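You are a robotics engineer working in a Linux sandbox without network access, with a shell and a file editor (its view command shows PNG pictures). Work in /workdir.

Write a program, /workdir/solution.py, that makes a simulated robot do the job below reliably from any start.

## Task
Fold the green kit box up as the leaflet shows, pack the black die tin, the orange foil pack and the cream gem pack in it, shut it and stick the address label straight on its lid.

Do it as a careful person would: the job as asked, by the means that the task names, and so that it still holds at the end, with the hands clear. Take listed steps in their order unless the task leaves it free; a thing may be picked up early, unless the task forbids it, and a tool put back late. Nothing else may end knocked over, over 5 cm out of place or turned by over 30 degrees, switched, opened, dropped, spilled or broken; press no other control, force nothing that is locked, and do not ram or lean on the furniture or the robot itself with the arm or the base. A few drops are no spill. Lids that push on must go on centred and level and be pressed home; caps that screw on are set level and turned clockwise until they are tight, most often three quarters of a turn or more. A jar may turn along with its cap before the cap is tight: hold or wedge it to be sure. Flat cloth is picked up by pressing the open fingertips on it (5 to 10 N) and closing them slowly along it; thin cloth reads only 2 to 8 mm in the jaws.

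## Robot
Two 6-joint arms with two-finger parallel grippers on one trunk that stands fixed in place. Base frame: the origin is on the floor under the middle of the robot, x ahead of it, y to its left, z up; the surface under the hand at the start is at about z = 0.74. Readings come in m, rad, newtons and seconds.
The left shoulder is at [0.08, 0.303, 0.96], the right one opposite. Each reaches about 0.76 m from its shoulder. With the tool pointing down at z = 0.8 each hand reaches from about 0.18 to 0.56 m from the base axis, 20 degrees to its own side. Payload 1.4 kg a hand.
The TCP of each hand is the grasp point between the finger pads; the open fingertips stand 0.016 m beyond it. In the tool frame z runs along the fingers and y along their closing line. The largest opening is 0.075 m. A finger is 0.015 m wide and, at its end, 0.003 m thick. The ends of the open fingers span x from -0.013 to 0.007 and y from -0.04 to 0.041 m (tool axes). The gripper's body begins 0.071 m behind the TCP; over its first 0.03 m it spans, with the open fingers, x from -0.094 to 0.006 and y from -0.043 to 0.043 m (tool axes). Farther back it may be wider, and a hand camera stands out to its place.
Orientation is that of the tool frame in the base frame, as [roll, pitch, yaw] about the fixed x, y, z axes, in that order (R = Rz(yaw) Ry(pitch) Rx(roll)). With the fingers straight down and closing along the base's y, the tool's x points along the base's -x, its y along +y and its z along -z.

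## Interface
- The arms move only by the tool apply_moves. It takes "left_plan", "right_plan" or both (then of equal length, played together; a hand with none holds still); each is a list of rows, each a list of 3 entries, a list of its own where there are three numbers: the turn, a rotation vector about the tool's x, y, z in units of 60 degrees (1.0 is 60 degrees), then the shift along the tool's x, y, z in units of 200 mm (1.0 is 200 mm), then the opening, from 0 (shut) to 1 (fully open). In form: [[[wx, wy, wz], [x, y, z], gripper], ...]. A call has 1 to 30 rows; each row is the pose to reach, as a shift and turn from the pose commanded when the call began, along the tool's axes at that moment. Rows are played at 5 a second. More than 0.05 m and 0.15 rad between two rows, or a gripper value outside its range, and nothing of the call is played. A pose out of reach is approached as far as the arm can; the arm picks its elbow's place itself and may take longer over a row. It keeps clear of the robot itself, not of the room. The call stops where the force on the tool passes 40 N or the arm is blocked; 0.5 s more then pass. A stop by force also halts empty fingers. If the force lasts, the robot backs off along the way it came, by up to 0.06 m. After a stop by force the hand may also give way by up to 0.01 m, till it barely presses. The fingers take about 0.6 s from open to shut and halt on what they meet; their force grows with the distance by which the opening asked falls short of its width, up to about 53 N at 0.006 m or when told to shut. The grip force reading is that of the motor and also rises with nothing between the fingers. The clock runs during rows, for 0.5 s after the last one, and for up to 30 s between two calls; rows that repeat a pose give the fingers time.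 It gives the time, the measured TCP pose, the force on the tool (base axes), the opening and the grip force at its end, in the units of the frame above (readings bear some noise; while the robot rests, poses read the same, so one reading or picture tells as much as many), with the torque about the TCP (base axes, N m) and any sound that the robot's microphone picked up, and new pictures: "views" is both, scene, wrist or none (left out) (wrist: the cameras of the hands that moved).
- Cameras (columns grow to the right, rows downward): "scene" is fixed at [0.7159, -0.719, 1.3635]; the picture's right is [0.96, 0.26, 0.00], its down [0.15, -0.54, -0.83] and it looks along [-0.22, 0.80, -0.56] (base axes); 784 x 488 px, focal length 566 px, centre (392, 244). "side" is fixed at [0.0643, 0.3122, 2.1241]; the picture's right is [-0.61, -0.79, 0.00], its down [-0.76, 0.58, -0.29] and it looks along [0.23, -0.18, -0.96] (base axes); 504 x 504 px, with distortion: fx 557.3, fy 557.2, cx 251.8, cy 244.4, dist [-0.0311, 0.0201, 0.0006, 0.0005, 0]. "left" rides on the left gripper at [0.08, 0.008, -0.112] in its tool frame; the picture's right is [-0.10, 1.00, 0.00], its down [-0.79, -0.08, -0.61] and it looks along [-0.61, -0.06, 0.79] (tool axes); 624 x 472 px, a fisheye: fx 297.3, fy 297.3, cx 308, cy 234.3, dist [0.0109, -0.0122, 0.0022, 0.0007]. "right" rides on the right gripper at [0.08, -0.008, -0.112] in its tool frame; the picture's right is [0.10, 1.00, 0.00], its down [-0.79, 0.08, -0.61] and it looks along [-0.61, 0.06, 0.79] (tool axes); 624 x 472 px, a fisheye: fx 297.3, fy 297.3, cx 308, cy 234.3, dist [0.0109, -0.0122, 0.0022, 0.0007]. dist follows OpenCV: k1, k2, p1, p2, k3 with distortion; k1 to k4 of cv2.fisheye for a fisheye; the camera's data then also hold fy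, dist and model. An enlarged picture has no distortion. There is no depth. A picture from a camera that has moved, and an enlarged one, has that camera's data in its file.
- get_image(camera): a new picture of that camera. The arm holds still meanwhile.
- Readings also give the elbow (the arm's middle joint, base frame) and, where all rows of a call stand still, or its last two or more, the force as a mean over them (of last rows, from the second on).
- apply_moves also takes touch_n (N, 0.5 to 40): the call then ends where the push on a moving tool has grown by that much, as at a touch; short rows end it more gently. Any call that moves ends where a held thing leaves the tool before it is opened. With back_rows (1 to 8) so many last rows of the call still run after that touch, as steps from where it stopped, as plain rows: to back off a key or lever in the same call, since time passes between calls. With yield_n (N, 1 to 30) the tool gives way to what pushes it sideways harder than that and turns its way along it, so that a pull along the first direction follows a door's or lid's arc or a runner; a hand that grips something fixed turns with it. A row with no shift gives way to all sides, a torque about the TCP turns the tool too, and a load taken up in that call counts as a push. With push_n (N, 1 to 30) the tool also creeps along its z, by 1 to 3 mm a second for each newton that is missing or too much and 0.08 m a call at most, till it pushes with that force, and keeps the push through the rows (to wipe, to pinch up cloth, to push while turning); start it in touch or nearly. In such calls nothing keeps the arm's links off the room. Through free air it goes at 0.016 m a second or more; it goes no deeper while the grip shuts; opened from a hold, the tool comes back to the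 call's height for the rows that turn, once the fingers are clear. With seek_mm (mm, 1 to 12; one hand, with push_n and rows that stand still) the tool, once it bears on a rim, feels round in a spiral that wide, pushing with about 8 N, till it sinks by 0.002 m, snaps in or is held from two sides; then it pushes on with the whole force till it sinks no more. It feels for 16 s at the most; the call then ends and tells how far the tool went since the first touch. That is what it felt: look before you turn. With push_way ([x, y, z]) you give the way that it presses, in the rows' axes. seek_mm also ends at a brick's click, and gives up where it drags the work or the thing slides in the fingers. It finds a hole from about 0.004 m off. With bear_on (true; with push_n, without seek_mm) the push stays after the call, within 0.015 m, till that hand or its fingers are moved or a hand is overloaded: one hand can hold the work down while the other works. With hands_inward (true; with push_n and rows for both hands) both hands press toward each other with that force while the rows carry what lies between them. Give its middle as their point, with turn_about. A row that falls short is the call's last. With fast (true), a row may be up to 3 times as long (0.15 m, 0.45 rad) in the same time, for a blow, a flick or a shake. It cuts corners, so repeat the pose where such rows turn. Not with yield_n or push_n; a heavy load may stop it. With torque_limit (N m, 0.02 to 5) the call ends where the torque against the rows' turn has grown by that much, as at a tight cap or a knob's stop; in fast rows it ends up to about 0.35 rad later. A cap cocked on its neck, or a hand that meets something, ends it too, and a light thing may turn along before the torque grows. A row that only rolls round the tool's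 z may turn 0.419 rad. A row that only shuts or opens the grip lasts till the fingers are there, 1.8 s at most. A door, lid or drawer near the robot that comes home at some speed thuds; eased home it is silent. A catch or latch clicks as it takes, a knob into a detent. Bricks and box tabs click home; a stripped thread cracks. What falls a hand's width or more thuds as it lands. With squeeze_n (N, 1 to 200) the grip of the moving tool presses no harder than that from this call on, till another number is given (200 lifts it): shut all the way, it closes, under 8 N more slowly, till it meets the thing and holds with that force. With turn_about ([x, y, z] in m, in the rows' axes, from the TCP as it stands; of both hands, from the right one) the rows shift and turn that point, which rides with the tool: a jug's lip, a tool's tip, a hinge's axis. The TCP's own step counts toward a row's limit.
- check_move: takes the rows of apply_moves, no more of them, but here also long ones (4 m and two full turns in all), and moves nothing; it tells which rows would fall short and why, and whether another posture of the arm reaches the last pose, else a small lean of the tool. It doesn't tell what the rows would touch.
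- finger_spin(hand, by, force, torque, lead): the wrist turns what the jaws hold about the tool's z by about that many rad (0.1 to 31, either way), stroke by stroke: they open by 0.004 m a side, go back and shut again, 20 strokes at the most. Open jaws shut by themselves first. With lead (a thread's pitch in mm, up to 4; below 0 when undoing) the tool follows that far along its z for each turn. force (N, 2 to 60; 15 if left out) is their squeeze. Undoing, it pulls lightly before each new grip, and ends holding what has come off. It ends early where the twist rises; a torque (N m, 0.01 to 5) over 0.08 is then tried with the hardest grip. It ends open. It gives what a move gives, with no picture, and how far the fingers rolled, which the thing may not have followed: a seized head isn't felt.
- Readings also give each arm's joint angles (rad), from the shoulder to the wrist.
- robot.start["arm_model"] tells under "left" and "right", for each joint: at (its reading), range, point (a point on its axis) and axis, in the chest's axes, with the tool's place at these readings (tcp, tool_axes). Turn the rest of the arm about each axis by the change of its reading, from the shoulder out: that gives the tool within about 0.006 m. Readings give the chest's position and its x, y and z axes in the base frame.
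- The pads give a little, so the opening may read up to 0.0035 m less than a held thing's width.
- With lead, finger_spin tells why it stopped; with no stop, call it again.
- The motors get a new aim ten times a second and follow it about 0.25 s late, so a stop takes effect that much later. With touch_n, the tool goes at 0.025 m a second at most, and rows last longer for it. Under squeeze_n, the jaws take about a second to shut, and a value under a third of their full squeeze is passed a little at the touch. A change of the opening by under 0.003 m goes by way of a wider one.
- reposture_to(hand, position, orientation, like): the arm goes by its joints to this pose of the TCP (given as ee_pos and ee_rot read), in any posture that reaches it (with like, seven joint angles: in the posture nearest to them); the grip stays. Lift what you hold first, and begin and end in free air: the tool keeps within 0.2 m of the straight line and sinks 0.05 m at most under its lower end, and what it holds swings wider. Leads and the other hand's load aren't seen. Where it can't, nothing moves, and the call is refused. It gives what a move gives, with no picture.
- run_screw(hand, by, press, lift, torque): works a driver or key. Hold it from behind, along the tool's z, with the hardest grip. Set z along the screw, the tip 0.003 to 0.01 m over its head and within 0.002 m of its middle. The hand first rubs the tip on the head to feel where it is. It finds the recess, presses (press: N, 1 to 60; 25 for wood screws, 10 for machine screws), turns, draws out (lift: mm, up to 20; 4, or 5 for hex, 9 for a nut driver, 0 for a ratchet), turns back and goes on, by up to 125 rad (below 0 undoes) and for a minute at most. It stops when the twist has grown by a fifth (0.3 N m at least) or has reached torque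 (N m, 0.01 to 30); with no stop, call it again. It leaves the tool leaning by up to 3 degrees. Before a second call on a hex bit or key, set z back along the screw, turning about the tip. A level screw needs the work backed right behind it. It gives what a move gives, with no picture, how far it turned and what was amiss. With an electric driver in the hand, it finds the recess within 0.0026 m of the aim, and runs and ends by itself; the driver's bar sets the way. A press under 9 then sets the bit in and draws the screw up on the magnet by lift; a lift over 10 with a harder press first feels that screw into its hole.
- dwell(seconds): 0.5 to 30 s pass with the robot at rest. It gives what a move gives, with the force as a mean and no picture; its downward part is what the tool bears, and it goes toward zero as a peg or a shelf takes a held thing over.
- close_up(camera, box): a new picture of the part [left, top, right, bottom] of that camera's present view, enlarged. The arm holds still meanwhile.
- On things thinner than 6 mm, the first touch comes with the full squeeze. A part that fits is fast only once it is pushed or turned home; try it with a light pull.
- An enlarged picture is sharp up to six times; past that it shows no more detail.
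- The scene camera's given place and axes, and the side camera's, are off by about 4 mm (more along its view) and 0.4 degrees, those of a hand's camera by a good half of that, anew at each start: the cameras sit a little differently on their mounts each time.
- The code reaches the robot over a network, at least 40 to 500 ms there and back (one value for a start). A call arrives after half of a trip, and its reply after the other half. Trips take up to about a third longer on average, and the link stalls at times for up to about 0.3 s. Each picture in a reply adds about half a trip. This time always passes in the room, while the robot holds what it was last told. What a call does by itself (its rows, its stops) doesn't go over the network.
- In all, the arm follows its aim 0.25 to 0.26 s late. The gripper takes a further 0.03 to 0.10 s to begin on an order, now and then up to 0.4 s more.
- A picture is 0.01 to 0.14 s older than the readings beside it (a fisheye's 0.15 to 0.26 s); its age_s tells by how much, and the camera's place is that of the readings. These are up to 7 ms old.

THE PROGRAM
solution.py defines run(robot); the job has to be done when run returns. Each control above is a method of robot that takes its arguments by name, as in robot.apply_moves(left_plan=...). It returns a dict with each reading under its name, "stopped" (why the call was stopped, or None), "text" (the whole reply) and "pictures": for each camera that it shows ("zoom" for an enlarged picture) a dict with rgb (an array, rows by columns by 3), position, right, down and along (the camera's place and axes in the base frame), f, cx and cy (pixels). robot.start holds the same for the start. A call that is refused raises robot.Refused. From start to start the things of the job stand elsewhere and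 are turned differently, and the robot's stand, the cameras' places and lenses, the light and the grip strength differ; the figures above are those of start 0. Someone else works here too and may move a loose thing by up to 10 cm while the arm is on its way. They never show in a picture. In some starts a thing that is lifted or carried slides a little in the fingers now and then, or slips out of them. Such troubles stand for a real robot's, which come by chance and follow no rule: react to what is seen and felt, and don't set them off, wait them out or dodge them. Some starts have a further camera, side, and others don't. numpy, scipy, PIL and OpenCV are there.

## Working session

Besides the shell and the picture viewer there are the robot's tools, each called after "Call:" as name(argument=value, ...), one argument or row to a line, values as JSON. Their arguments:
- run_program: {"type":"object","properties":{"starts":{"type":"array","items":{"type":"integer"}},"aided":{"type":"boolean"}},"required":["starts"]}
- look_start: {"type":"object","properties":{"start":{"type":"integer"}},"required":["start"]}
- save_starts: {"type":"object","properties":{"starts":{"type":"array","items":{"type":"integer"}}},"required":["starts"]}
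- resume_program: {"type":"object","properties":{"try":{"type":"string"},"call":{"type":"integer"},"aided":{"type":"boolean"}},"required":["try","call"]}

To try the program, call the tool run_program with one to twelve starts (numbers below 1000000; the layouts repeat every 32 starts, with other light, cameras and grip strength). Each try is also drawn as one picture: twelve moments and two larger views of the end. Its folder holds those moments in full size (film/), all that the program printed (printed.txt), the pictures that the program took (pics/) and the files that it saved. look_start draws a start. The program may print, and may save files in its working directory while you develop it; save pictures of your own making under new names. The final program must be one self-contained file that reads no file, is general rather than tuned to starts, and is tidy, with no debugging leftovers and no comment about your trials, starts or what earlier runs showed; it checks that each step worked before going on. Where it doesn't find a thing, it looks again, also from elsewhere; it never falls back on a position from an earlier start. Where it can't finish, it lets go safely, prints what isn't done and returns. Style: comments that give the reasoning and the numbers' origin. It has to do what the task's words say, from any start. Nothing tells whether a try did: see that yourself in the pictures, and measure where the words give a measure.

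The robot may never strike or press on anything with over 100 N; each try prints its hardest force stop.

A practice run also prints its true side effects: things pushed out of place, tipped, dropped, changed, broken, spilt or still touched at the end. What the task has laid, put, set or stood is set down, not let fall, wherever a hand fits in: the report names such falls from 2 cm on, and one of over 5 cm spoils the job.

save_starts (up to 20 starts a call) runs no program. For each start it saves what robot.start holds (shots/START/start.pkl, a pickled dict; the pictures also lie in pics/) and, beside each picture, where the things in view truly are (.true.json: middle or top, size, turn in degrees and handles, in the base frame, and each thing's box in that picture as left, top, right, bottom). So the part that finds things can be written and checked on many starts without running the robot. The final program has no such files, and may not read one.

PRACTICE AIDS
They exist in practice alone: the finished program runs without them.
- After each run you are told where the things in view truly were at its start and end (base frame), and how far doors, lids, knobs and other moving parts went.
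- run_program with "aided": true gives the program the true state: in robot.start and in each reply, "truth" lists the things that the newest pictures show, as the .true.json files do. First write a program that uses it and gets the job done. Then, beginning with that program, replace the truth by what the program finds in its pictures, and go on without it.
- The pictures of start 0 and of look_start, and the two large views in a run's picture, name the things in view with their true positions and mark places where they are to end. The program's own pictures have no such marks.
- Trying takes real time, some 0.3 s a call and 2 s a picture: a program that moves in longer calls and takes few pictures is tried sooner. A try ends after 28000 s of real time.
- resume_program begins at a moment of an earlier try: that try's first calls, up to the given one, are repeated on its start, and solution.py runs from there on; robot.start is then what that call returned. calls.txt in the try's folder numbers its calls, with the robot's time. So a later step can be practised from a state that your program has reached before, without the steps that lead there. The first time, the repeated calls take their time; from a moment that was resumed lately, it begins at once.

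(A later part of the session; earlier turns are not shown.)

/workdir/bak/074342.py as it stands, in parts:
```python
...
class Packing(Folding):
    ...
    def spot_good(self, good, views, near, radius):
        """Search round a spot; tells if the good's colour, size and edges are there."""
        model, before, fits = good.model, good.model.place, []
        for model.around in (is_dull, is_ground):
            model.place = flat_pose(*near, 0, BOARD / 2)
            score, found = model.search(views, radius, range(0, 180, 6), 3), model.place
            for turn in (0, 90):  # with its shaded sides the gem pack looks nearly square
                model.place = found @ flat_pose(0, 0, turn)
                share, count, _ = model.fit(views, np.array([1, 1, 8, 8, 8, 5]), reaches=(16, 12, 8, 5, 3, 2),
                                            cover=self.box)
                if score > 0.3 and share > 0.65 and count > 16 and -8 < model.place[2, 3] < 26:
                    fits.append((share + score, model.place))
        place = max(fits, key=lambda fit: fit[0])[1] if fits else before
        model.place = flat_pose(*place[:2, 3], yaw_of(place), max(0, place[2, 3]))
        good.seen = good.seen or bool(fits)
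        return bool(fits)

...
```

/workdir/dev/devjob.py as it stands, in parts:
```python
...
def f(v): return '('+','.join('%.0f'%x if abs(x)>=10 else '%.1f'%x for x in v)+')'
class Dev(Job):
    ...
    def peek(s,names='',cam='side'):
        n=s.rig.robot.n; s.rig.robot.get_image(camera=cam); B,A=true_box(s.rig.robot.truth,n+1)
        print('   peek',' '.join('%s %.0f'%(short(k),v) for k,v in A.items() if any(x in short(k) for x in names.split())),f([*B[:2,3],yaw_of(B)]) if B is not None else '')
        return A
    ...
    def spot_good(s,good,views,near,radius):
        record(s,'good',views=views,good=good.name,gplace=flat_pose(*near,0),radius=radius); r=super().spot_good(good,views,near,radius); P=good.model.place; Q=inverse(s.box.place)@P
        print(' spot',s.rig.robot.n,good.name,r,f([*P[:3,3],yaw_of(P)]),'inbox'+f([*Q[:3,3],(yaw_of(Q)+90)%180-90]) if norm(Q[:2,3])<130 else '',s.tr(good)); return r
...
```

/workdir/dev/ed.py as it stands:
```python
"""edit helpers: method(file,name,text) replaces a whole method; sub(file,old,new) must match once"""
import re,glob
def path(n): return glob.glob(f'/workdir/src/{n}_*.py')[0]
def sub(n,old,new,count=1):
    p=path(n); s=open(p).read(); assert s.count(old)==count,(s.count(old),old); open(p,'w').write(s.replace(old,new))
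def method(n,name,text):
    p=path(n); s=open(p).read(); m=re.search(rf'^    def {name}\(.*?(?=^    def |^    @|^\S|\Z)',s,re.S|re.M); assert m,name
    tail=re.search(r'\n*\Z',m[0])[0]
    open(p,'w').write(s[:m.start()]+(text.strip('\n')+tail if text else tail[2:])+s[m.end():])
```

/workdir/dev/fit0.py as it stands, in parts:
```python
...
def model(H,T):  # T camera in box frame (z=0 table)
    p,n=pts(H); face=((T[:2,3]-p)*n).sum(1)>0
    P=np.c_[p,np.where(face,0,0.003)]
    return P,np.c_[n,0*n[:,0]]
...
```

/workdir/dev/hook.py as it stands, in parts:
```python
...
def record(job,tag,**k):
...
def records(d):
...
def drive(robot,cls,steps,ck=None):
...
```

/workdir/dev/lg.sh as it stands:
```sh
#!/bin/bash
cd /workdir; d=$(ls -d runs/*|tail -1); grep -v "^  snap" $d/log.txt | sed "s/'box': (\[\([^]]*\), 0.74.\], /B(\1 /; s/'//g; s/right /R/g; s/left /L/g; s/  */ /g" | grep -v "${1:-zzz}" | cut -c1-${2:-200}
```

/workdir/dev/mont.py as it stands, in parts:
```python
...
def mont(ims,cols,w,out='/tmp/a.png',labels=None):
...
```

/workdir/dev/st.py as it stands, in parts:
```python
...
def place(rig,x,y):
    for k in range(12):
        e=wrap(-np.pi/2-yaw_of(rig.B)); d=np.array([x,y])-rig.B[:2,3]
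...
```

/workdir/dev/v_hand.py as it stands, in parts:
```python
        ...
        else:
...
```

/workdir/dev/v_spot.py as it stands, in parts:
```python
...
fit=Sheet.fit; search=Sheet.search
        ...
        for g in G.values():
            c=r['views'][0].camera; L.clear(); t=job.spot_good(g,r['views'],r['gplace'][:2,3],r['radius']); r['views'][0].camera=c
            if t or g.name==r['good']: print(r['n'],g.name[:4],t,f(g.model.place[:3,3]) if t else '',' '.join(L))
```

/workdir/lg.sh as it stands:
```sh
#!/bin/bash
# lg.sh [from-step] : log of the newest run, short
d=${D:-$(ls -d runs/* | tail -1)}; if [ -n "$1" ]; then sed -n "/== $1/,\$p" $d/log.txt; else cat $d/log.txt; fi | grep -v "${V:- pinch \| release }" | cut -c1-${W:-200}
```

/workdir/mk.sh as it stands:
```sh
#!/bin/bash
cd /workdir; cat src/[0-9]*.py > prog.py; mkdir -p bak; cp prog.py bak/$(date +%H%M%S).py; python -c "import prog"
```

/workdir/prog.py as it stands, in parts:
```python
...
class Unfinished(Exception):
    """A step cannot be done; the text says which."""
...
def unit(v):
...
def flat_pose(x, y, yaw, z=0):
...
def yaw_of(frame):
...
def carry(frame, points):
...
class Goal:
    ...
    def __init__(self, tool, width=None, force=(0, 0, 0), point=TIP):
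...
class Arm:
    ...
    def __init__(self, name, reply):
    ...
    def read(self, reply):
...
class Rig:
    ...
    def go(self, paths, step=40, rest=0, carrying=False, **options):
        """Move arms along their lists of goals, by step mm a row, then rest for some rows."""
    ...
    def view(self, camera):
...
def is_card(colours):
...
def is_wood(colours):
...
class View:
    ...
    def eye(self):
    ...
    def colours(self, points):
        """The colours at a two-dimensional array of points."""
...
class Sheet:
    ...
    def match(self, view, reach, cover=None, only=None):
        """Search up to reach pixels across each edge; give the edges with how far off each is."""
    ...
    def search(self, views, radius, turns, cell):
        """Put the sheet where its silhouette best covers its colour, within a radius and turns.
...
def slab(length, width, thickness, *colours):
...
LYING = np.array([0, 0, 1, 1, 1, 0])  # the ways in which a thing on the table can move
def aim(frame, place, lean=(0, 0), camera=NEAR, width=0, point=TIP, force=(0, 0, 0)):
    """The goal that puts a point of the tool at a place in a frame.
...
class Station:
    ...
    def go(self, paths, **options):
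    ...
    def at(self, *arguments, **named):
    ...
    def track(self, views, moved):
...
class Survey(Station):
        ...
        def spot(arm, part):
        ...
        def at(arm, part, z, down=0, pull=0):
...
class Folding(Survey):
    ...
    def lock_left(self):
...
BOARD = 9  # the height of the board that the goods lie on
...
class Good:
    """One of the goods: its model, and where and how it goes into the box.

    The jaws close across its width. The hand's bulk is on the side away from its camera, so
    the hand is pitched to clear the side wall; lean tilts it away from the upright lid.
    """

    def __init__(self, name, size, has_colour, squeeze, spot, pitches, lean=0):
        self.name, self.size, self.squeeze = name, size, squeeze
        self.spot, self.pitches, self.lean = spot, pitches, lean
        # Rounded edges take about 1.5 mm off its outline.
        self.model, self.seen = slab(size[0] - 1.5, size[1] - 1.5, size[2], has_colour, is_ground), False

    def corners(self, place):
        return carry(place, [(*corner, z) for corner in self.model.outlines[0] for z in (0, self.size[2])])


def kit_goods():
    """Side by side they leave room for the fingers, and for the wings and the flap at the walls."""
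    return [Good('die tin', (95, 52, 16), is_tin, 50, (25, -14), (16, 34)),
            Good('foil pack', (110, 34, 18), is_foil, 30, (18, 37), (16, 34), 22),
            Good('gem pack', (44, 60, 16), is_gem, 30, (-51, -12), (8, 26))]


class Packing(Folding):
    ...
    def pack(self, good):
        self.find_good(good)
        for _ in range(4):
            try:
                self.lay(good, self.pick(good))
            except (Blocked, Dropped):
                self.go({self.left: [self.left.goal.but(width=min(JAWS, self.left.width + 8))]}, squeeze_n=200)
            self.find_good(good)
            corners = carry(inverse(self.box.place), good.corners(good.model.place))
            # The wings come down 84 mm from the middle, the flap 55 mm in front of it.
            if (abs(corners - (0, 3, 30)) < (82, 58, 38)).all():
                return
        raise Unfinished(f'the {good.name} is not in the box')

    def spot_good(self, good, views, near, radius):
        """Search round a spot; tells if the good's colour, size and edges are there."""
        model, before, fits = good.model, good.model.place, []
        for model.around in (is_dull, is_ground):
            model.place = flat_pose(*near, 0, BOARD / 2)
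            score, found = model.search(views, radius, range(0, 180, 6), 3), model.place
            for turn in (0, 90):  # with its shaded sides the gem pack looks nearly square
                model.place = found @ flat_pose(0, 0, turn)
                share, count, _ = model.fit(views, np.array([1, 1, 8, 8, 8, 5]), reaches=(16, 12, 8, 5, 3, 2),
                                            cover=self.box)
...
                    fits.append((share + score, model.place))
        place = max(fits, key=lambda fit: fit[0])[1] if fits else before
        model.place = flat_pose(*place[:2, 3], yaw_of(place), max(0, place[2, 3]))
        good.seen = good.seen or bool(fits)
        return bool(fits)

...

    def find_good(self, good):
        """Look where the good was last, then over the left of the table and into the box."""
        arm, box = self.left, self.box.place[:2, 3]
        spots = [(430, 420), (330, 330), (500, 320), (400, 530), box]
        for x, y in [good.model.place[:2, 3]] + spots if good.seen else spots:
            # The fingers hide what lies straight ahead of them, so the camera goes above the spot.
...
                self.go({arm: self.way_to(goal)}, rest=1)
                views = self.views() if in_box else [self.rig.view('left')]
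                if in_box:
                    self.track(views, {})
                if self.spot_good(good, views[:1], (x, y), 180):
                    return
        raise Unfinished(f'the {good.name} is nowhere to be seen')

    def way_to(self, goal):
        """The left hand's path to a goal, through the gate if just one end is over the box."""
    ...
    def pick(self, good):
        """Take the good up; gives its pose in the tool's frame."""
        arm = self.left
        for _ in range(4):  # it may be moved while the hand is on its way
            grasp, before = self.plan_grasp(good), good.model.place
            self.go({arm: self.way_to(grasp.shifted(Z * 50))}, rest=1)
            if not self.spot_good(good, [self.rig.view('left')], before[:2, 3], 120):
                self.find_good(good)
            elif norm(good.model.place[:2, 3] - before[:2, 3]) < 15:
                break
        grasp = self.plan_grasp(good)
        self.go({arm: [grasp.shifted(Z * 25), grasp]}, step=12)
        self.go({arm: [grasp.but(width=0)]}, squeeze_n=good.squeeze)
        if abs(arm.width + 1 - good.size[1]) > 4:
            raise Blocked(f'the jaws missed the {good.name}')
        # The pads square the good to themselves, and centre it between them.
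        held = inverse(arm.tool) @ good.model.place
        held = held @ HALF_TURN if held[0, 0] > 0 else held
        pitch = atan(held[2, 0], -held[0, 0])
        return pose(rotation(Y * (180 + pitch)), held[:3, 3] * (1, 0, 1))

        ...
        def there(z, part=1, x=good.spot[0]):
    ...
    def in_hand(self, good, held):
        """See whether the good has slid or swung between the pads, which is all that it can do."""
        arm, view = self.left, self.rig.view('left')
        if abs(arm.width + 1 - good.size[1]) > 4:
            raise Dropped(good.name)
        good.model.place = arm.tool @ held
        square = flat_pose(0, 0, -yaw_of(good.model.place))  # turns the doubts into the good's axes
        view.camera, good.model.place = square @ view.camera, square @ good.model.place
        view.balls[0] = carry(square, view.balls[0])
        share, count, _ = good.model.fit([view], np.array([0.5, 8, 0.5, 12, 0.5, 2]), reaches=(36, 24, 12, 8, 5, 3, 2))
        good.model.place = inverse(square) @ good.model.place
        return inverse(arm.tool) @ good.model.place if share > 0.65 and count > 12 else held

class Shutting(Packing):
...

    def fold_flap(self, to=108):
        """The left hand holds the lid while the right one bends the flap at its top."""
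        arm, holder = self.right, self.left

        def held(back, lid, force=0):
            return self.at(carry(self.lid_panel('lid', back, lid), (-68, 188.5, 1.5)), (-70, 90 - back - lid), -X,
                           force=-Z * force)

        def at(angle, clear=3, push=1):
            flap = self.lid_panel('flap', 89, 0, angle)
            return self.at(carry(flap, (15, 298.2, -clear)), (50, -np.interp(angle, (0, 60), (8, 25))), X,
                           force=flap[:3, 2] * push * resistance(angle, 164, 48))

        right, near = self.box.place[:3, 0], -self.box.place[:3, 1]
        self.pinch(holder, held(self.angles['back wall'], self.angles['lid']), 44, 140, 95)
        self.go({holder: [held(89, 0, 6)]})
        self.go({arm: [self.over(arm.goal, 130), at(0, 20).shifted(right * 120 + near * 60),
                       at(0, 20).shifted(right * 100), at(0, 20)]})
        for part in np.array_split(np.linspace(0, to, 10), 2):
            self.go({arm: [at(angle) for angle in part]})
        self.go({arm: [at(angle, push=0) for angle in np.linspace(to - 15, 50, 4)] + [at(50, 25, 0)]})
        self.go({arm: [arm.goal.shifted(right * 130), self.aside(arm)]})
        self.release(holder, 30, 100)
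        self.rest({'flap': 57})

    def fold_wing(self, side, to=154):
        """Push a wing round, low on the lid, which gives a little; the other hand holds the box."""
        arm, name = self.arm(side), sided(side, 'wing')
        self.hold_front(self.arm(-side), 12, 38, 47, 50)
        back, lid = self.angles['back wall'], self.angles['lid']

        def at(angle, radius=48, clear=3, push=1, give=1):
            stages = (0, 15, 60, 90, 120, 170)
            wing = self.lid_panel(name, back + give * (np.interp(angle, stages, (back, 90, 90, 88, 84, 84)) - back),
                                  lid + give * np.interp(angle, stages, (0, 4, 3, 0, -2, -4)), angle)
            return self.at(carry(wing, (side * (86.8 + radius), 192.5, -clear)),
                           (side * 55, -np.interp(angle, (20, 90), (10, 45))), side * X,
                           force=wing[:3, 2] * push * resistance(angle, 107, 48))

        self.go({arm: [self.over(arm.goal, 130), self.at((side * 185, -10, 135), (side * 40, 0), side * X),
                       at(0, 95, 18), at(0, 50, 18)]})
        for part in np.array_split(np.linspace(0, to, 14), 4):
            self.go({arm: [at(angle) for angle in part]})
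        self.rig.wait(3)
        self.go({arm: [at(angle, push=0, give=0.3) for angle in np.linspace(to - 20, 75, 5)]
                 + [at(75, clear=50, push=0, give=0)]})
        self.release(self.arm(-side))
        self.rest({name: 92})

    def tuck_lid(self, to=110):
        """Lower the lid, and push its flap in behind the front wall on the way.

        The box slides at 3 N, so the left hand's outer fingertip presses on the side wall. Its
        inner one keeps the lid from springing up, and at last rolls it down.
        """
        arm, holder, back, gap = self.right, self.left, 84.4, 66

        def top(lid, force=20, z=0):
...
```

```bash
cd /workdir && python - <<'E'
import sys; sys.path.insert(0,'dev')
from ed import *
sub(6,"if score > 0.3 and share > 0.65 and count > 16 and","if share + score > 1.2 and share > 0.55 and count > 16 and")
method(6,'find_good','''
    def find_good(self, good):
        """Look where the good was last, then over the left of the table and into the box."""
        arm, box = self.left, self.box.place[:2, 3]
        spots = [(430, 420), (330, 330), (500, 320), (400, 530), box]
        for x, y in [good.model.place[:2, 3]] + spots if good.seen else spots:
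            # The fingers hide what lies straight ahead of them, so the camera goes above the spot.
            # In the box glare and shade are strong, and change with the angle of view.
            back, in_box = unit(arm.foot - (x, y, 0)), y - box[1] < 200
            goals = ([self.at((along, -20, 125), (-12, -6), -X) for along in (15, 60, -50)] if in_box
                     else [aim(np.eye(4), (x, y, 135) - back * 60, (0, 0), back)])
            for goal in goals:
                self.go({arm: self.way_to(goal)}, rest=1)
                views = self.views() if in_box else [self.rig.view('left')]
                if in_box:
                    self.track(views, {})
                if self.spot_good(good, views[:1], (x, y), 180):
                    return
        raise Unfinished(f'the {good.name} is nowhere to be seen')
''')
E
./mk.sh && echo ok
```

```text
ok
```

Call:
resume_program(
  try="074_start0",
  call=284,
  aided=true,
)

```text
start 0: the program ran to its end; ended at 551 s after 61 calls; force stops 0; side effects: none; picture: runs/077_start0/film.png
truly, at the start (base frame, m): green kit box middle [0.503, 0.025, 0.741], turned 60.0 degrees; black die tin middle [0.539, 0.431, 0.757], turned -96.0 degrees; green kit box inside top [0.5, 0.027, 0.743], turned 60.0 degrees; orange foil pack middle [0.446, 0.447, 0.758], turned -100.0 degrees; cream gem pack middle [0.357, 0.462, 0.757], turned -103.0 degrees; address label middle [0.499, -0.299, 0.815], turned -83.0 degrees; green kit box right lid wing middle [0.393, 0.217, 0.741], turned to 0.0 degrees (shut 90.0, open 0.0); kit goods board middle [0.446, 0.447, 0.744], turned -100.0 degrees; green kit box tuck flap middle [0.259, 0.164, 0.741], turned to -0.0 degrees (shut 90.0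, open 0.0); green kit box right back ear middle [0.482, 0.178, 0.741], turned to 0.0 degrees (shut 90.0, open 0.0); green kit box lid middle [0.338, 0.119, 0.741], turned to 0.0 degrees (shut 90.0, open 0.0); label feeder middle [0.537, -0.294, 0.777], turned -83.0 degrees; green kit box left inner wall middle [0.4, -0.156, 0.741], turned to 0.0 degrees (shut 90.0, open 0.0); green kit box back wall middle [0.419, 0.072, 0.741], turned to -0.0 degrees (shut 90.0, open 0.0); green kit box left wall top middle [0.418, -0.124, 0.741], turned to 0.0 degrees (shut 90.0, open 0.0); green kit box right inner wall middle [0.606, 0.205, 0.741], turned to 0.0 degrees (shut 90.0, open 0.0)
truly, at the end (base frame, m): green kit box middle [0.385, 0.028, 0.741], turned -86.0 degrees; black die tin middle [0.361, -0.004, 0.751], turned 99.0 degrees; green kit box inside top [0.389, 0.028, 0.743], turned -86.0 degrees; orange foil pack middle [0.43, 0.01, 0.752], turned 94.0 degrees; cream gem pack middle [0.371, 0.077, 0.751], turned -178.0 degrees; address label middle [0.499, -0.299, 0.815], turned -83.0 degrees; green kit box left wall top middle [0.378, 0.123, 0.811], turned to 85.7 degrees (shut 90.0, open 0.0); green kit box right wall top middle [0.392, -0.067, 0.811], turned to 85.7 degrees (shut 90.0, open 0.0); green kit box left lid wing middle [0.452, 0.146, 0.87], turned to 0.5 degrees (shut 90.0, open 0.0); green kit box right lid wing middle [0.468, -0.079, 0.87], turned to 0.3 degrees (shut 90.0, open 0.0); green kit box left front ear middle [0.341, 0.12, 0.777], turned to 89.7 degrees (shut 90.0, open 0.0); green kit box left outer wall middle [0.378, 0.126, 0.776], turned to 89.6 degrees (shut 90.0, open 0.0); green kit box right front ear middle [0.355, -0.07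, 0.777], turned to 89.7 degrees (shut 90.0, open 0.0); green kit box right outer wall middle [0.392, -0.07, 0.776], turned to 89.6 degrees (shut 90.0, open 0.0); green kit box left inner wall middle [0.378, 0.119, 0.777], turned to 93.7 degrees (shut 90.0, open 0.0); green kit box right inner wall middle [0.392, -0.063, 0.777], turned to 93.7 degrees (shut 90.0, open 0.0)
truly, parts that move: green kit box right lid wing turns from 90 (shut) to 0 (open) degrees: 0 at the start, 0 to 0.4 on the way, 0.3 at the end; green kit box tuck flap turns from 90 (shut) to 0 (open) degrees: -0 at the start, -0 to -0 on the way, -0 at the end; green kit box right back ear turns from 90 (shut) to 0 (open) degrees: 0 at the start, 0 to 89.7 on the way, 89.7 at the end; green kit box lid turns from 90 (shut) to 0 (open) degrees: 0 at the start, -0.2 to 0 on the way, -0.2 at the end; green kit box left inner wall turns from 90 (shut) to 0 (open) degrees: 0 at the start, 0 to 93.7 on the way, 93.7 at the end; green kit box back wall turns from 90 (shut) to 0 (open) degrees: -0 at the start, -0 to 84 on the way, 84 at the end; green kit box left wall top turns from 90 (shut) to 0 (open) degrees: 0 at the start, 0 to 85.8 on the way, 85.7 at the end; green kit box right inner wall turns from 90 (shut) to 0 (open) degrees: 0 at the start, 0 to 93.7 on the way, 93.7 at the end
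```

```bash
cd /workdir && V='find_good\| pick\| lay ' ./lg.sh
```

```text
 spot 287 die tin True (547,412,6.0,82)  err (8.5,-19,-3.0) -2.0
 spot 289 die tin True (546,412,7.9,83)  err (7.3,-19,-1.1) -1.4
 in_hand 293 (0.1,0.1,0.2,3.3,-0.4,0.1) (0.1,0.1,0.2,3.3,-0.4,0.1) pitch 16 err (6.6,-17,0.3) -1.4
 in_hand 296 (0.1,0.7,0.2,-0.7,-0.3,0.8) (0.1,0.7,0.2,-0.7,-0.3,0.8) pitch 17 err (-4.8,-14,0.3) -1.9
 look 304 0.66 906 (377,12,-89) err (-1.2,14,-5.5) front 92/89 Rfrontear 94/90
 spot 304 die tin True (369,-22,0.0,89) inbox(34,-8.1,0.0,-2.2) err (-4.7,-22,-3.0) -2.4
 spot 306 foil pack True (455,433,5.5,78)  err (8.6,-14,-3.5) -2.1
 spot 308 foil pack True (453,430,9.2,78)  err (7.3,-17,0.2) -1.5
 in_hand 312 (0.1,0.1,0.3,2.6,-0.4,-0.6) (0.1,0.1,0.3,2.6,-0.4,-0.6) pitch 16 err (6.9,-17,-0.1) -2.3
 in_hand 315 (0.1,0.4,0.1,-0.5,-0.3,0.3) (0.1,0.4,0.1,-0.5,-0.3,0.3) pitch 16 err (-3.8,-13,-0.1) -1.2
 look 323 0.60 825 (380,11,-89) err (-1.9,15,-6.0) front 93/89 Rfrontear 94/90
 spot 323 foil pack True (422,-7.5,3.1,91) inbox(19,42,3.1,0.0) err (-5.8,-15,0.1) -1.8
 spot 325 gem pack True (365,451,4.3,165)  err (7.8,-11,-4.7) -2.0
 spot 327 gem pack True (367,449,5.1,166)  err (10,-13,-3.9) -0.6
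 in_hand 331 (-0.1,26,-0.1,2.0,0.0,-0.3) (0.0,0.0,0.0,0.0,0.0,0.0) pitch 8 err (17,-15,-3.9) -0.9
 in_hand 333 (0.0,-0.1,0.0,0.9,-0.1,0.4) (0.0,0.0,0.0,0.0,0.0,0.0) pitch 8 err (-1.3,-17,-3.7) 0.1
 look 341 0.56 744 (381,13,-87) err (-1.1,15,-5.5) front 88/84 flap -3/-0 Rfrontear 93/90
 spot 341 gem pack True (368,63,4.7,91) inbox(-51,-10,4.7,-2.1) err (-3.5,-14,1.7) -1.2
 look 345 0.58 934 (380,14,-87) err (-1.1,14,-5.7) front 90/84 Rfrontear 89/90 Lfrontear 84/90
== pack_goods call 345 t 550
```

```bash
cd /workdir && cat > /tmp/t.py <<'E'
import sys; sys.path[:0]=['/workdir','/workdir/dev']
from v_hand import *
from devjob import f
import glob
R=[r for r in records('runs/077_start0') if r['tag']=='good' and r['n'] in(308,325,327)]
for size in((42.5,58.5,16),(41.5,57.5,16),(42,57,15),(43,58,14),(42,58,13)):
    o=''
    for r in R:
        v=r['views'][0]; c=v.camera; m=slab(*size,is_gem,is_dull); m.place=flat_pose(365,449,166,8); q=m.fit([v],np.array([1,1,8,8,8,8.])); o+=' | %s %.2f rms %.2f'%(f(m.place[:3,3]),q[0],np.sqrt(np.nanmean(m.match(v,2)[4]**2))); v.camera=c
    print(size,o)
fs=sorted(glob.glob('runs/077_start0/pics/*left.png'))
mont([np.clip(cv2.imread(f)*1.3,0,255).astype(np.uint8)[0:330,130:490] for f in (fs[-5],fs[-4],fs[-3],fs[-2])]+[cv2.imread(sorted(glob.glob('runs/077_start0/pics/*scene.png'))[-1])[100:430,200:560]],5,360)
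E
python /tmp/t.py; grep -i -A8 '"cream gem' shots/0/pics/*left.true.json | tr -d ' \n' | cut -c1-400
```

```text
(42.5, 58.5, 16)  | (365,448,9.3) 0.92 rms 0.44 | (365,450,8.3) 1.00 rms 0.08 | (366,449,6.7) 0.84 rms 0.81
(41.5, 57.5, 16)  | (366,446,11) 0.89 rms 0.32 | (366,451,8.4) 1.00 rms 0.07 | (365,450,8.4) 0.84 rms 0.72
(42, 57, 15)  | (367,445,13) 0.87 rms 0.67 | (366,451,8.5) 1.00 rms 0.09 | (364,450,11) 0.79 rms 0.76
(43, 58, 14)  | (366,445,13) 0.87 rms 0.68 | (365,451,8.5) 1.00 rms 0.07 | (365,449,9.6) 0.87 rms 0.77
(42, 58, 13)  | (367,444,16) 0.89 rms 0.64 | (365,451,8.4) 1.00 rms 0.08 | (364,450,10) 0.79 rms 0.74
{"time_s":0.0,"things":[{"name":"greenkitbox","centre":[0.503,0.025,0.741],"size":[0.196,0.123,0.003],"yaw":60.0,"tilt":0,"foot_top_z":[0.74,0.743],"box":[93,170,202,266]},{"name":"blackdietin","centre":[0.539,0.431,0.757],"size":[0.095,0.052,0.016],"yaw":-96.0,"tilt":0,"foot_top_z":[0.749,0.765],"box":[364,224,436,259]},{"name":"greenkitboxinside","top":[0.5,0.027,0.743],"size":[0.152,0.096],"yaw
```

View /tmp/a.png

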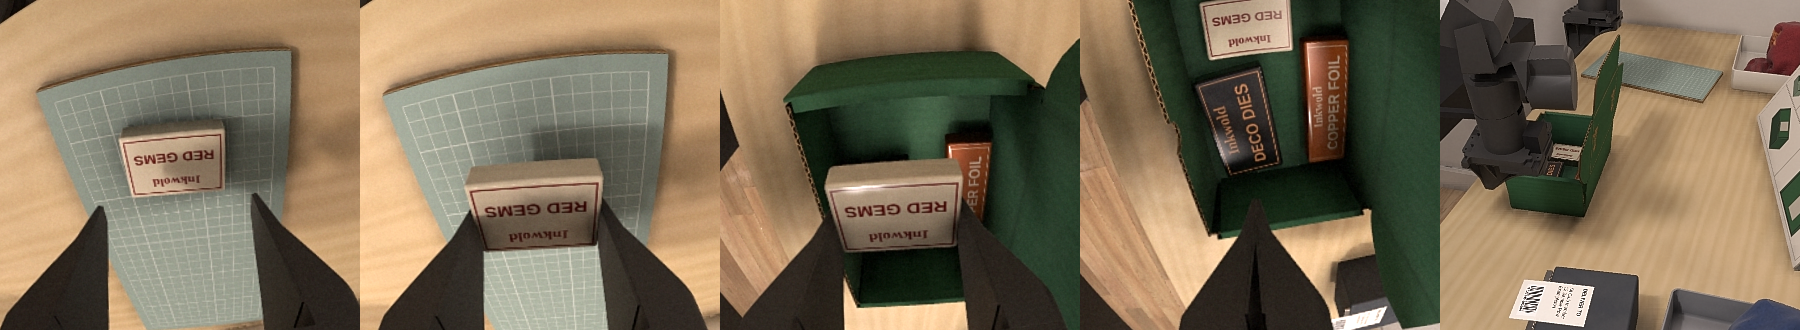

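```bash
cd /workdir && python - <<'E'
import sys; sys.path.insert(0,'dev')
from ed import *
sub(6,"(25, -14), (16, 34))","(25, -16), (16, 34), -6)"); sub(6,"(18, 37), (16, 34), 22)","(18, 38), (16, 34), 17)"); sub(6,"(-51, -12), (8, 26))","(-51, -12), (8, 26), -5)")
sub(6,"def __init__(self, name, size, has_colour, squeeze, spot, pitches, lean=0):","def __init__(self, name, size, has_colour, squeeze, spot, pitches, lean):")
sub(6,"lean tilts it away from the upright lid.","lean tilts it toward the robot, or away, so\n    that the thick roots of the fingers pass the back and the front wall.")
method(6,'spot_good','''
    def spot_good(self, good, view, near, radius):
        """Search round a spot; tells if the good's colour, size and edges are there."""
        model, before, fits = good.model, good.model.place, []
        for model.around in (is_dull, is_ground):
            model.place = flat_pose(*near, 0, BOARD / 2)
            score, found = model.search([view], radius, range(0, 180, 6), 3), model.place
            for turn in (0, 90):  # with its shaded sides the gem pack looks nearly square
                model.place = found @ flat_pose(0, 0, turn)
                share, count, _ = model.fit([view], np.array([1, 1, 8, 8, 8, 5]),
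                                            reaches=(16, 12, 8, 5, 3, 2), cover=self.box)
                if share + score > 1.2 and share > 0.55 and count > 16 and -8 < model.place[2, 3] < 26:
                    fits.append((share + score, model.place, model.around))
        if not fits:
            model.place = before
            return False
        _, place, model.around = max(fits, key=lambda fit: fit[0])
        # One picture tells the height to about 4 mm; what the good lies on tells it better.
        beside = view.colours(carry(place, good.corners(np.eye(4))[None, ::2] * 1.25))[0]
        height = (place[2, 3] if place[2, 3] > 16 else 0 if is_wood(beside).sum() > 2
                  else 3 if is_card(beside).sum() > 1 else BOARD)
        centre = view.eye + (place[:3, 3] - view.eye) * (view.eye[2] - height) / (view.eye[2] - place[2, 3])
        model.place = flat_pose(*centre[:2], yaw_of(place), height)
        model.fit([view], LYING * 3, reaches=(5, 3, 2), cover=self.box)
        good.seen = True
        return True
''')
sub(6,"self.spot_good(good, views[:1], (x, y), 180)","self.spot_good(good, views[0], (x, y), 180)")
sub(6,"self.spot_good(good, [self.rig.view('left')], before","self.spot_good(good, self.rig.view('left'), before")
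sub(6,"np.array([0.5, 8, 0.5, 12, 0.5, 2]), reaches=(36, 24, 12, 8, 5, 3, 2))","np.array([0.5, 5, 0.5, 12, 0.5, 2]), reaches=(24, 12, 8, 5, 3, 2))")
s=open('dev/devjob.py').read().replace("record(s,'good',views=views,","record(s,'good',views=[views],")
open('dev/devjob.py','w').write(s)
s=open('dev/v_spot.py').read().replace("job.spot_good(g,r['views'],","job.spot_good(g,r['views'][0],")
open('dev/v_spot.py','w').write(s)
E
./mk.sh && python dev/v_spot.py runs/077_start0 289 304 323 327 341 | cut -c1-50; cat > solution.py <<'E'
import sys; sys.path[:0]=['/workdir','/workdir/dev']
from devjob import *
class D(Dev):
    def go(s,paths,**k):
        n=sys._getframe(1).f_code.co_name; k['_frame']=sys._getframe(1)
        super().go(paths,**k)
        if n in('fold_flap','fold_wing','tuck_lid'): s.peek({'fold_flap':'flap lid back','fold_wing':'wing lid','tuck_lid':'flap lid'}[n].replace('back','xx'))
    def wingL(s): s.fold_wing(-1)
    def wingR(s): s.fold_wing(1)
def run(robot): drive(robot,D,['pack_goods','fold_flap','wingL','wingR','tuck_lid'],'/workdir/runs/074_start0/lock_left.pkl')
E
```

```text
289 die  True (546,412,9.0) s0.83 0.73/41 0.02/1 s
289 foil True (453,431,9.0) s0.63 0.87/47 0.02/1 s
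304 die  True (369,-20,3.0) s0.76 0.52/29 0.05/3 s
323 die  True (356,-25,3.0) s0.75 0.45/25 0.06/3 s
323 foil True (422,-7.5,3.0) s0.77 0.57/31 0.12/5 
327 gem  True (365,449,9.0) s0.41 0.95/36 0.39/15 
341 die  True (357,-24,3.0) s0.75 0.57/32 0.07/3 s
341 foil True (424,-5.6,3.0) s0.75 0.67/30 0.09/3 
341 gem  True (367,62,3.0) s0.45 1.00/26 0.68/15 s
```

Call:
resume_program(
  try="074_start0",
  call=284,
  aided=true,
)

```text
start 0: the program ran to its end; ended at 682 s after 159 calls; force stops 0; side effects: none; picture: runs/078_start0/film.png
truly, at the start (base frame, m): green kit box middle [0.503, 0.025, 0.741], turned 60.0 degrees; black die tin middle [0.539, 0.431, 0.757], turned -96.0 degrees; green kit box inside top [0.5, 0.027, 0.743], turned 60.0 degrees; orange foil pack middle [0.446, 0.447, 0.758], turned -100.0 degrees; cream gem pack middle [0.357, 0.462, 0.757], turned -103.0 degrees; address label middle [0.499, -0.299, 0.815], turned -83.0 degrees; green kit box right lid wing middle [0.393, 0.217, 0.741], turned to 0.0 degrees (shut 90.0, open 0.0); kit goods board middle [0.446, 0.447, 0.744], turned -100.0 degrees; green kit box tuck flap middle [0.259, 0.164, 0.741], turned to -0.0 degrees (shut 90.0, open 0.0); green kit box right back ear middle [0.482, 0.178, 0.741], turned to 0.0 degrees (shut 90.0, open 0.0); green kit box lid middle [0.338, 0.119, 0.741], turned to 0.0 degrees (shut 90.0, open 0.0); label feeder middle [0.537, -0.294, 0.777], turned -83.0 degrees; green kit box left inner wall middle [0.4, -0.156, 0.741], turned to 0.0 degrees (shut 90.0, open 0.0); green kit box back wall middle [0.419, 0.072, 0.741], turned to -0.0 degrees (shut 90.0, open 0.0); green kit box left wall top middle [0.418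, -0.124, 0.741], turned to 0.0 degrees (shut 90.0, open 0.0); green kit box right inner wall middle [0.606, 0.205, 0.741], turned to 0.0 degrees (shut 90.0, open 0.0)
truly, at the end (base frame, m): address label middle [0.499, -0.299, 0.815], turned -83.0 degrees; green kit box left wall top middle [0.379, 0.115, 0.811], turned to 85.3 degrees (shut 90.0, open 0.0); green kit box right wall top middle [0.392, -0.075, 0.811], turned to 85.1 degrees (shut 90.0, open 0.0); green kit box left outer wall middle [0.379, 0.118, 0.776], turned to 89.6 degrees (shut 90.0, open 0.0); green kit box right outer wall middle [0.393, -0.079, 0.776], turned to 89.6 degrees (shut 90.0, open 0.0); green kit box left inner wall middle [0.379, 0.111, 0.777], turned to 94.1 degrees (shut 90.0, open 0.0); green kit box left lid wing middle [0.386, 0.107, 0.783], turned to 89.3 degrees (shut 90.0, open 0.0); green kit box right inner wall middle [0.392, -0.072, 0.777], turned to 94.3 degrees (shut 90.0, open 0.0); green kit box right lid wing middle [0.398, -0.066, 0.783], turned to 91.9 degrees (shut 90.0, open 0.0); green kit box right back ear middle [0.429, -0.073, 0.776], turned to 89.5 degrees (shut 90.0, open 0.0); green kit box lid middle [0.392, 0.02, 0.809], turned to 95.2 degrees (shut 90.0, open 0.0); green kit box tuck flap middle [0.33, 0.016, 0.777], turned to 84.0 degrees (shut 90.0, open 0.0); green kit box front wall middle [0.324, 0.015, 0.776], turned to 89.1 degrees (shut 90.0, open 0.0); label feeder middle [0.537, -0.294, 0.777], turned -83.0 degrees; green kit box back wall middle [0.449, 0.024, 0.776], turned to 86.2 degrees (shut 90.0, open 0.0); kit goods board middle [0.446, 0.447, 0.744], turned -100.0 degrees
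truly, parts that move: green kit box right lid wing turns from 90 (shut) to 0 (open) degrees: 0 at the start, 0 to 160.9 on the way, 91.9 at the end; green kit box tuck flap turns from 90 (shut) to 0 (open) degrees: -0 at the start, -0.1 to 119 on the way, 84 at the end; green kit box right back ear turns from 90 (shut) to 0 (open) degrees: 0 at the start, 0 to 89.7 on the way, 89.5 at the end; green kit box lid turns from 90 (shut) to 0 (open) degrees: 0 at the start, -5.6 to 95.2 on the way, 95.2 at the end; green kit box left inner wall turns from 90 (shut) to 0 (open) degrees: 0 at the start, 0 to 94.1 on the way, 94.1 at the end; green kit box back wall turns from 90 (shut) to 0 (open) degrees: -0 at the start, -0 to 89.1 on the way, 86.2 at the end; green kit box left wall top turns from 90 (shut) to 0 (open) degrees: 0 at the start, 0 to 85.8 on the way, 85.3 at the end; green kit box right inner wall turns from 90 (shut) to 0 (open) degrees: 0 at the start, 0 to 94.3 on the way, 94.3 at the end
```

```bash
cd /workdir && V='find_good\| pick\| lay \| pinch \| release \|in_hand' W=150 ./lg.sh
```

```text
 spot 287 die tin True (546,412,9.0,82)  err (7.0,-19,-0.0) -2.0
 spot 289 die tin True (546,412,9.0,82)  err (7.1,-19,-0.0) -1.6
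 look 304 0.67 932 (383,11,-89) err (-1.2,15,-5.0) front 93/90 Rfrontear 93/90
 spot 304 die tin True (370,-20,3.0,90) inbox(31,-13,3.0,-0.3) err (-4.1,-20,-0.0) -1.5
 spot 306 foil pack True (454,432,9.0,79)  err (8.1,-15,-0.0) -1.5
 spot 308 foil pack True (453,430,9.0,79)  err (7.1,-17,0.0) -1.5
 look 323 0.61 852 (382,11,-89) err (-1.2,15,-5.7) front 93/90 Rfrontear 93/90 Rbackear 93/?
 spot 323 foil pack True (418,-11,3.0,90) inbox(23,36,3.0,-0.3) err (-6.1,-20,0.0) -1.5
 spot 325 gem pack True (365,450,9.0,165)  err (8.1,-12,-0.0) -2.0
 spot 327 gem pack False (365,450,9.0,165)  err (8.1,-12,-0.0) -2.0
 spot 329 gem pack True (365,450,9.0,165)  err (7.8,-12,0.0) -2.2
 spot 331 gem pack True (365,448,9.0,165)  err (8.1,-14,-0.0) -2.2
 look 345 0.59 826 (381,12,-89) err (-1.8,14,-6.7) front 92/89 flap -3/-0 Rfrontear 94/90
 spot 345 gem pack True (368,60,3.0,91) inbox(-49,-12,3.0,0.0) err (-4.2,-15,0.0) -1.8
 look 349 0.59 1073 (382,12,-89) err (-1.7,13,-6.2) Rbackear 94/90 Rwalltop 91/86 Rinner 96/94
== pack_goods call 349 t 555
  . 352 fold_flap L (-68,64,128) e(0.2,0.2,-1.6) r0 F(-1,5,4) w2.4
   peek lid 6 flap -0 (383,20,-87)
  . 354 fold_flap R (15,87,238) e(-0.6,-0.7,3.3) r0 F(1,-2,0) w0.0
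   peek lid 6 flap -0 (383,20,-87)
  . 356 fold_flap R (15,33,226) e(-1.9,0.5,0.9) r1 F(0,5,5) w0.0
   peek lid 6 flap 38 (380,21,-88)
  . 358 fold_flap R (15,18,180) e(2.4,-0.6,-2.3) r1 F(1,-1,6) w0.0
   peek lid 6 flap 111 (380,21,-88)
  . 360 fold_flap R (15,46,242) e(-0.6,0.9,-0.4) r0 F(2,-4,-1) w0.0
   peek lid 6 flap 55 (380,21,-88)
  . 362 fold_flap R (205,-35,130) e(-0.7,-0.7,-0.6) r1 F(1,-5,-1) w0.0
   peek lid 6 flap 55 (380,20,-88)
 look 368 0.57 1092 (376,4.9,-90) err (-1.6,15,-4.7) flap 60/? Rbackear 94/90 Rwalltop 91/86 Lwing 3/1
== fold_flap call 368 t 584
  . 371 hold_front R (38,-62,48) e(-0.9,2.6,0.6) r1 F(-1,1,10) w2.6
 look 374 0.62 1050 (377,4.8,-90) err (-1.5,16,-6.3) front 88/91 Rbackear 93/90 Rwalltop 92/86 Rinner 97/94 Lfrontear 83/? Lwalltop 91/86 Linner 95/94
  . 375 fold_wing L (-137,93,130) e(0.9,-1,-0.2) r0 F(-1,3,-2) w0.0
   peek Lwing 1 (383,21,-88)
  . 377 fold_wing L (-128,33,131) e(1.8,-4.9,-1.1) r2 F(-3,6,-2) w0.0
   peek Lwing 34 (382,22,-87)
  . 379 fold_wing L (-97,17,133) e(2.3,-1.9,2.5) r1 F(-2,3,-0) w0.0
   peek lid 4 Lwing 90 (382,22,-87)
  . 381 fold_wing L (-68,33,137) e(1.6,1.3,3.6) r1 F(-4,-3,0) w0.0
   peek lid -1 Lwing 129 (382,22,-87)
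  . 383 fold_wing L (-46,54,135) e(-1,3.4,3.4) r1 F(-3,-5,0) w0.0
   peek lid -4 Lwing 156 (383,21,-88)
  . 386 fold_wing L (-149,41,135) e(0.5,2.1,-0.2) r1 F(1,-2,-2) w0.0
   peek Lwing 89 (383,20,-88)
 look 392 0.56 1241 (380,5.5,-90) err (-1.5,14,-3.6) lid -3/? Rfrontear 90/? Rbackear 93/90 Rwalltop 90/86 Lwalltop 92/86 Lwing 87/89
== wingL call 392 t 616
  . 395 hold_front L (-38,-62,48) e(-2.7,-1.7,-1) r1 F(2,1,10) w2.6
 look 398 0.61 933 (378,7.3,-89) err (-0.9,14,-4.4) front 89/90 Rfrontear 85/? Rwalltop 91/86 Lwalltop 93/86 Linner 97/94 Lwing 90/89
  . 399 fold_wing R (137,96,129) e(-2.1,-1.2,-0.8) r0 F(0,-2,-1) w0.0
   peek Rwing 0 Lwing 89 (382,21,-88)
  . 401 fold_wing R (128,36,132) e(-1.9,-6.4,-1.4) r2 F(2,5,-2) w0.0
   peek Rwing 34 (381,20,-89)
  . 403 fold_wing R (97,20,135) e(-1.8,-0.4,1.7) r1 F(1,4,-2) w0.0
   peek Rwing 84 (381,20,-89)
  . 405 fold_wing R (68,36,139) e(-0.1,2.1,1.8) r1 F(4,-3,3) w0.0
   peek Rwing 125 lid -0 (381,20,-88)
  . 407 fold_wing R (46,57,136) e(3.8,5,1.2) r2 F(3,-4,1) w0.0
   peek Rwing 161 lid -4 (382,21,-88)
  . 410 fold_wing R (149,44,136) e(1.6,-0.8,0.4) r0 F(-1,-3,-0) w0.0
   peek Rwing 92 (382,21,-88)
 look 416 0.58 1327 (379,5.7,-89) err (-1.3,15,-3.9) Rbackear 93/90 Rwalltop 91/85 Rwing 92/92 Lwalltop 91/85
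== wingR call 416 t 648
  . 417 tuck_lid R (30,85,216) e(0.6,-0.3,1.6) r1 F(1,-2,2) w0.0
   peek lid -1 flap 55 (382,21,-88)
  . 419 tuck_lid R (30,-44,140) e(-0.7,-1.3,1.8) r1 F(-1,1,2) w0.0
   peek lid 56 flap 60 (382,21,-88)
  . 421 tuck_lid L (-95,26,92) e(-1,-0.2,1.1) r0 F(-1,-0,2) w65.6
   peek lid 56 flap 60 (382,21,-88)
  . 423 tuck_lid L (-95,26,72) e(-2.9,-2.9,-2.3) r1 F(-1,1,18) w64.8
   peek lid 56 flap 60 (382,21,-88)
  . 425 tuck_lid R (-30,-73,142) e(0.1,0,0.6) r0 F(2,-3,0) w0.0
   peek lid 48 flap 60 (382,21,-88)
  . 427 tuck_lid R (-30,-45,101) e(1.5,4.2,1) r1 F(-0,-4,4) w0.0 L (-95,26,72) e(-2.2,-2.8,-2.2) r1 F(-3,-0,18) w64.9
   peek lid 49 flap 119 (382,21,-88)
  . 429 tuck_lid R (-30,-51,73) e(3.2,0.7,-0.9) r1 F(2,-3,3) w0.0 L (-95,26,72) e(-0.8,-2.5,-2.1) r1 F(-4,-1,14) w65.3
   peek lid 68 flap 106 (386,20,-86)
  . 431 tuck_lid R (200,-80,140) e(-0.2,0.3,0.1) r0 F(-0,-5,-0) w0.0
   peek lid 68 flap 100 (386,20,-86)
  . 433 tuck_lid L (-95,26,72) e(0.7,-2.5,-2.3) r1 F(-4,-0,16) w65.5
   peek lid 85 flap 93 (386,20,-86)
  . 435 tuck_lid L (-95,26,72) e(1.4,-2.2,-1.9) r2 F(-3,-1,15) w65.6
   peek lid 95 flap 84 (386,20,-86)
  . 438 tuck_lid L (-95,26,142) e(-1.4,-0.7,-3.1) r0 F(-0,1,-3) w65.6
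   peek lid 95 flap 84 (386,20,-86)
 look 443 0.71 1150 (382,4.4,-88) err (-1.6,15,-4.9) lid 95/95 flap 81/84 Rbackear 93/90 Rwalltop 91/85 Lwalltop 91/85
== tuck_lid call 443 t 681
```

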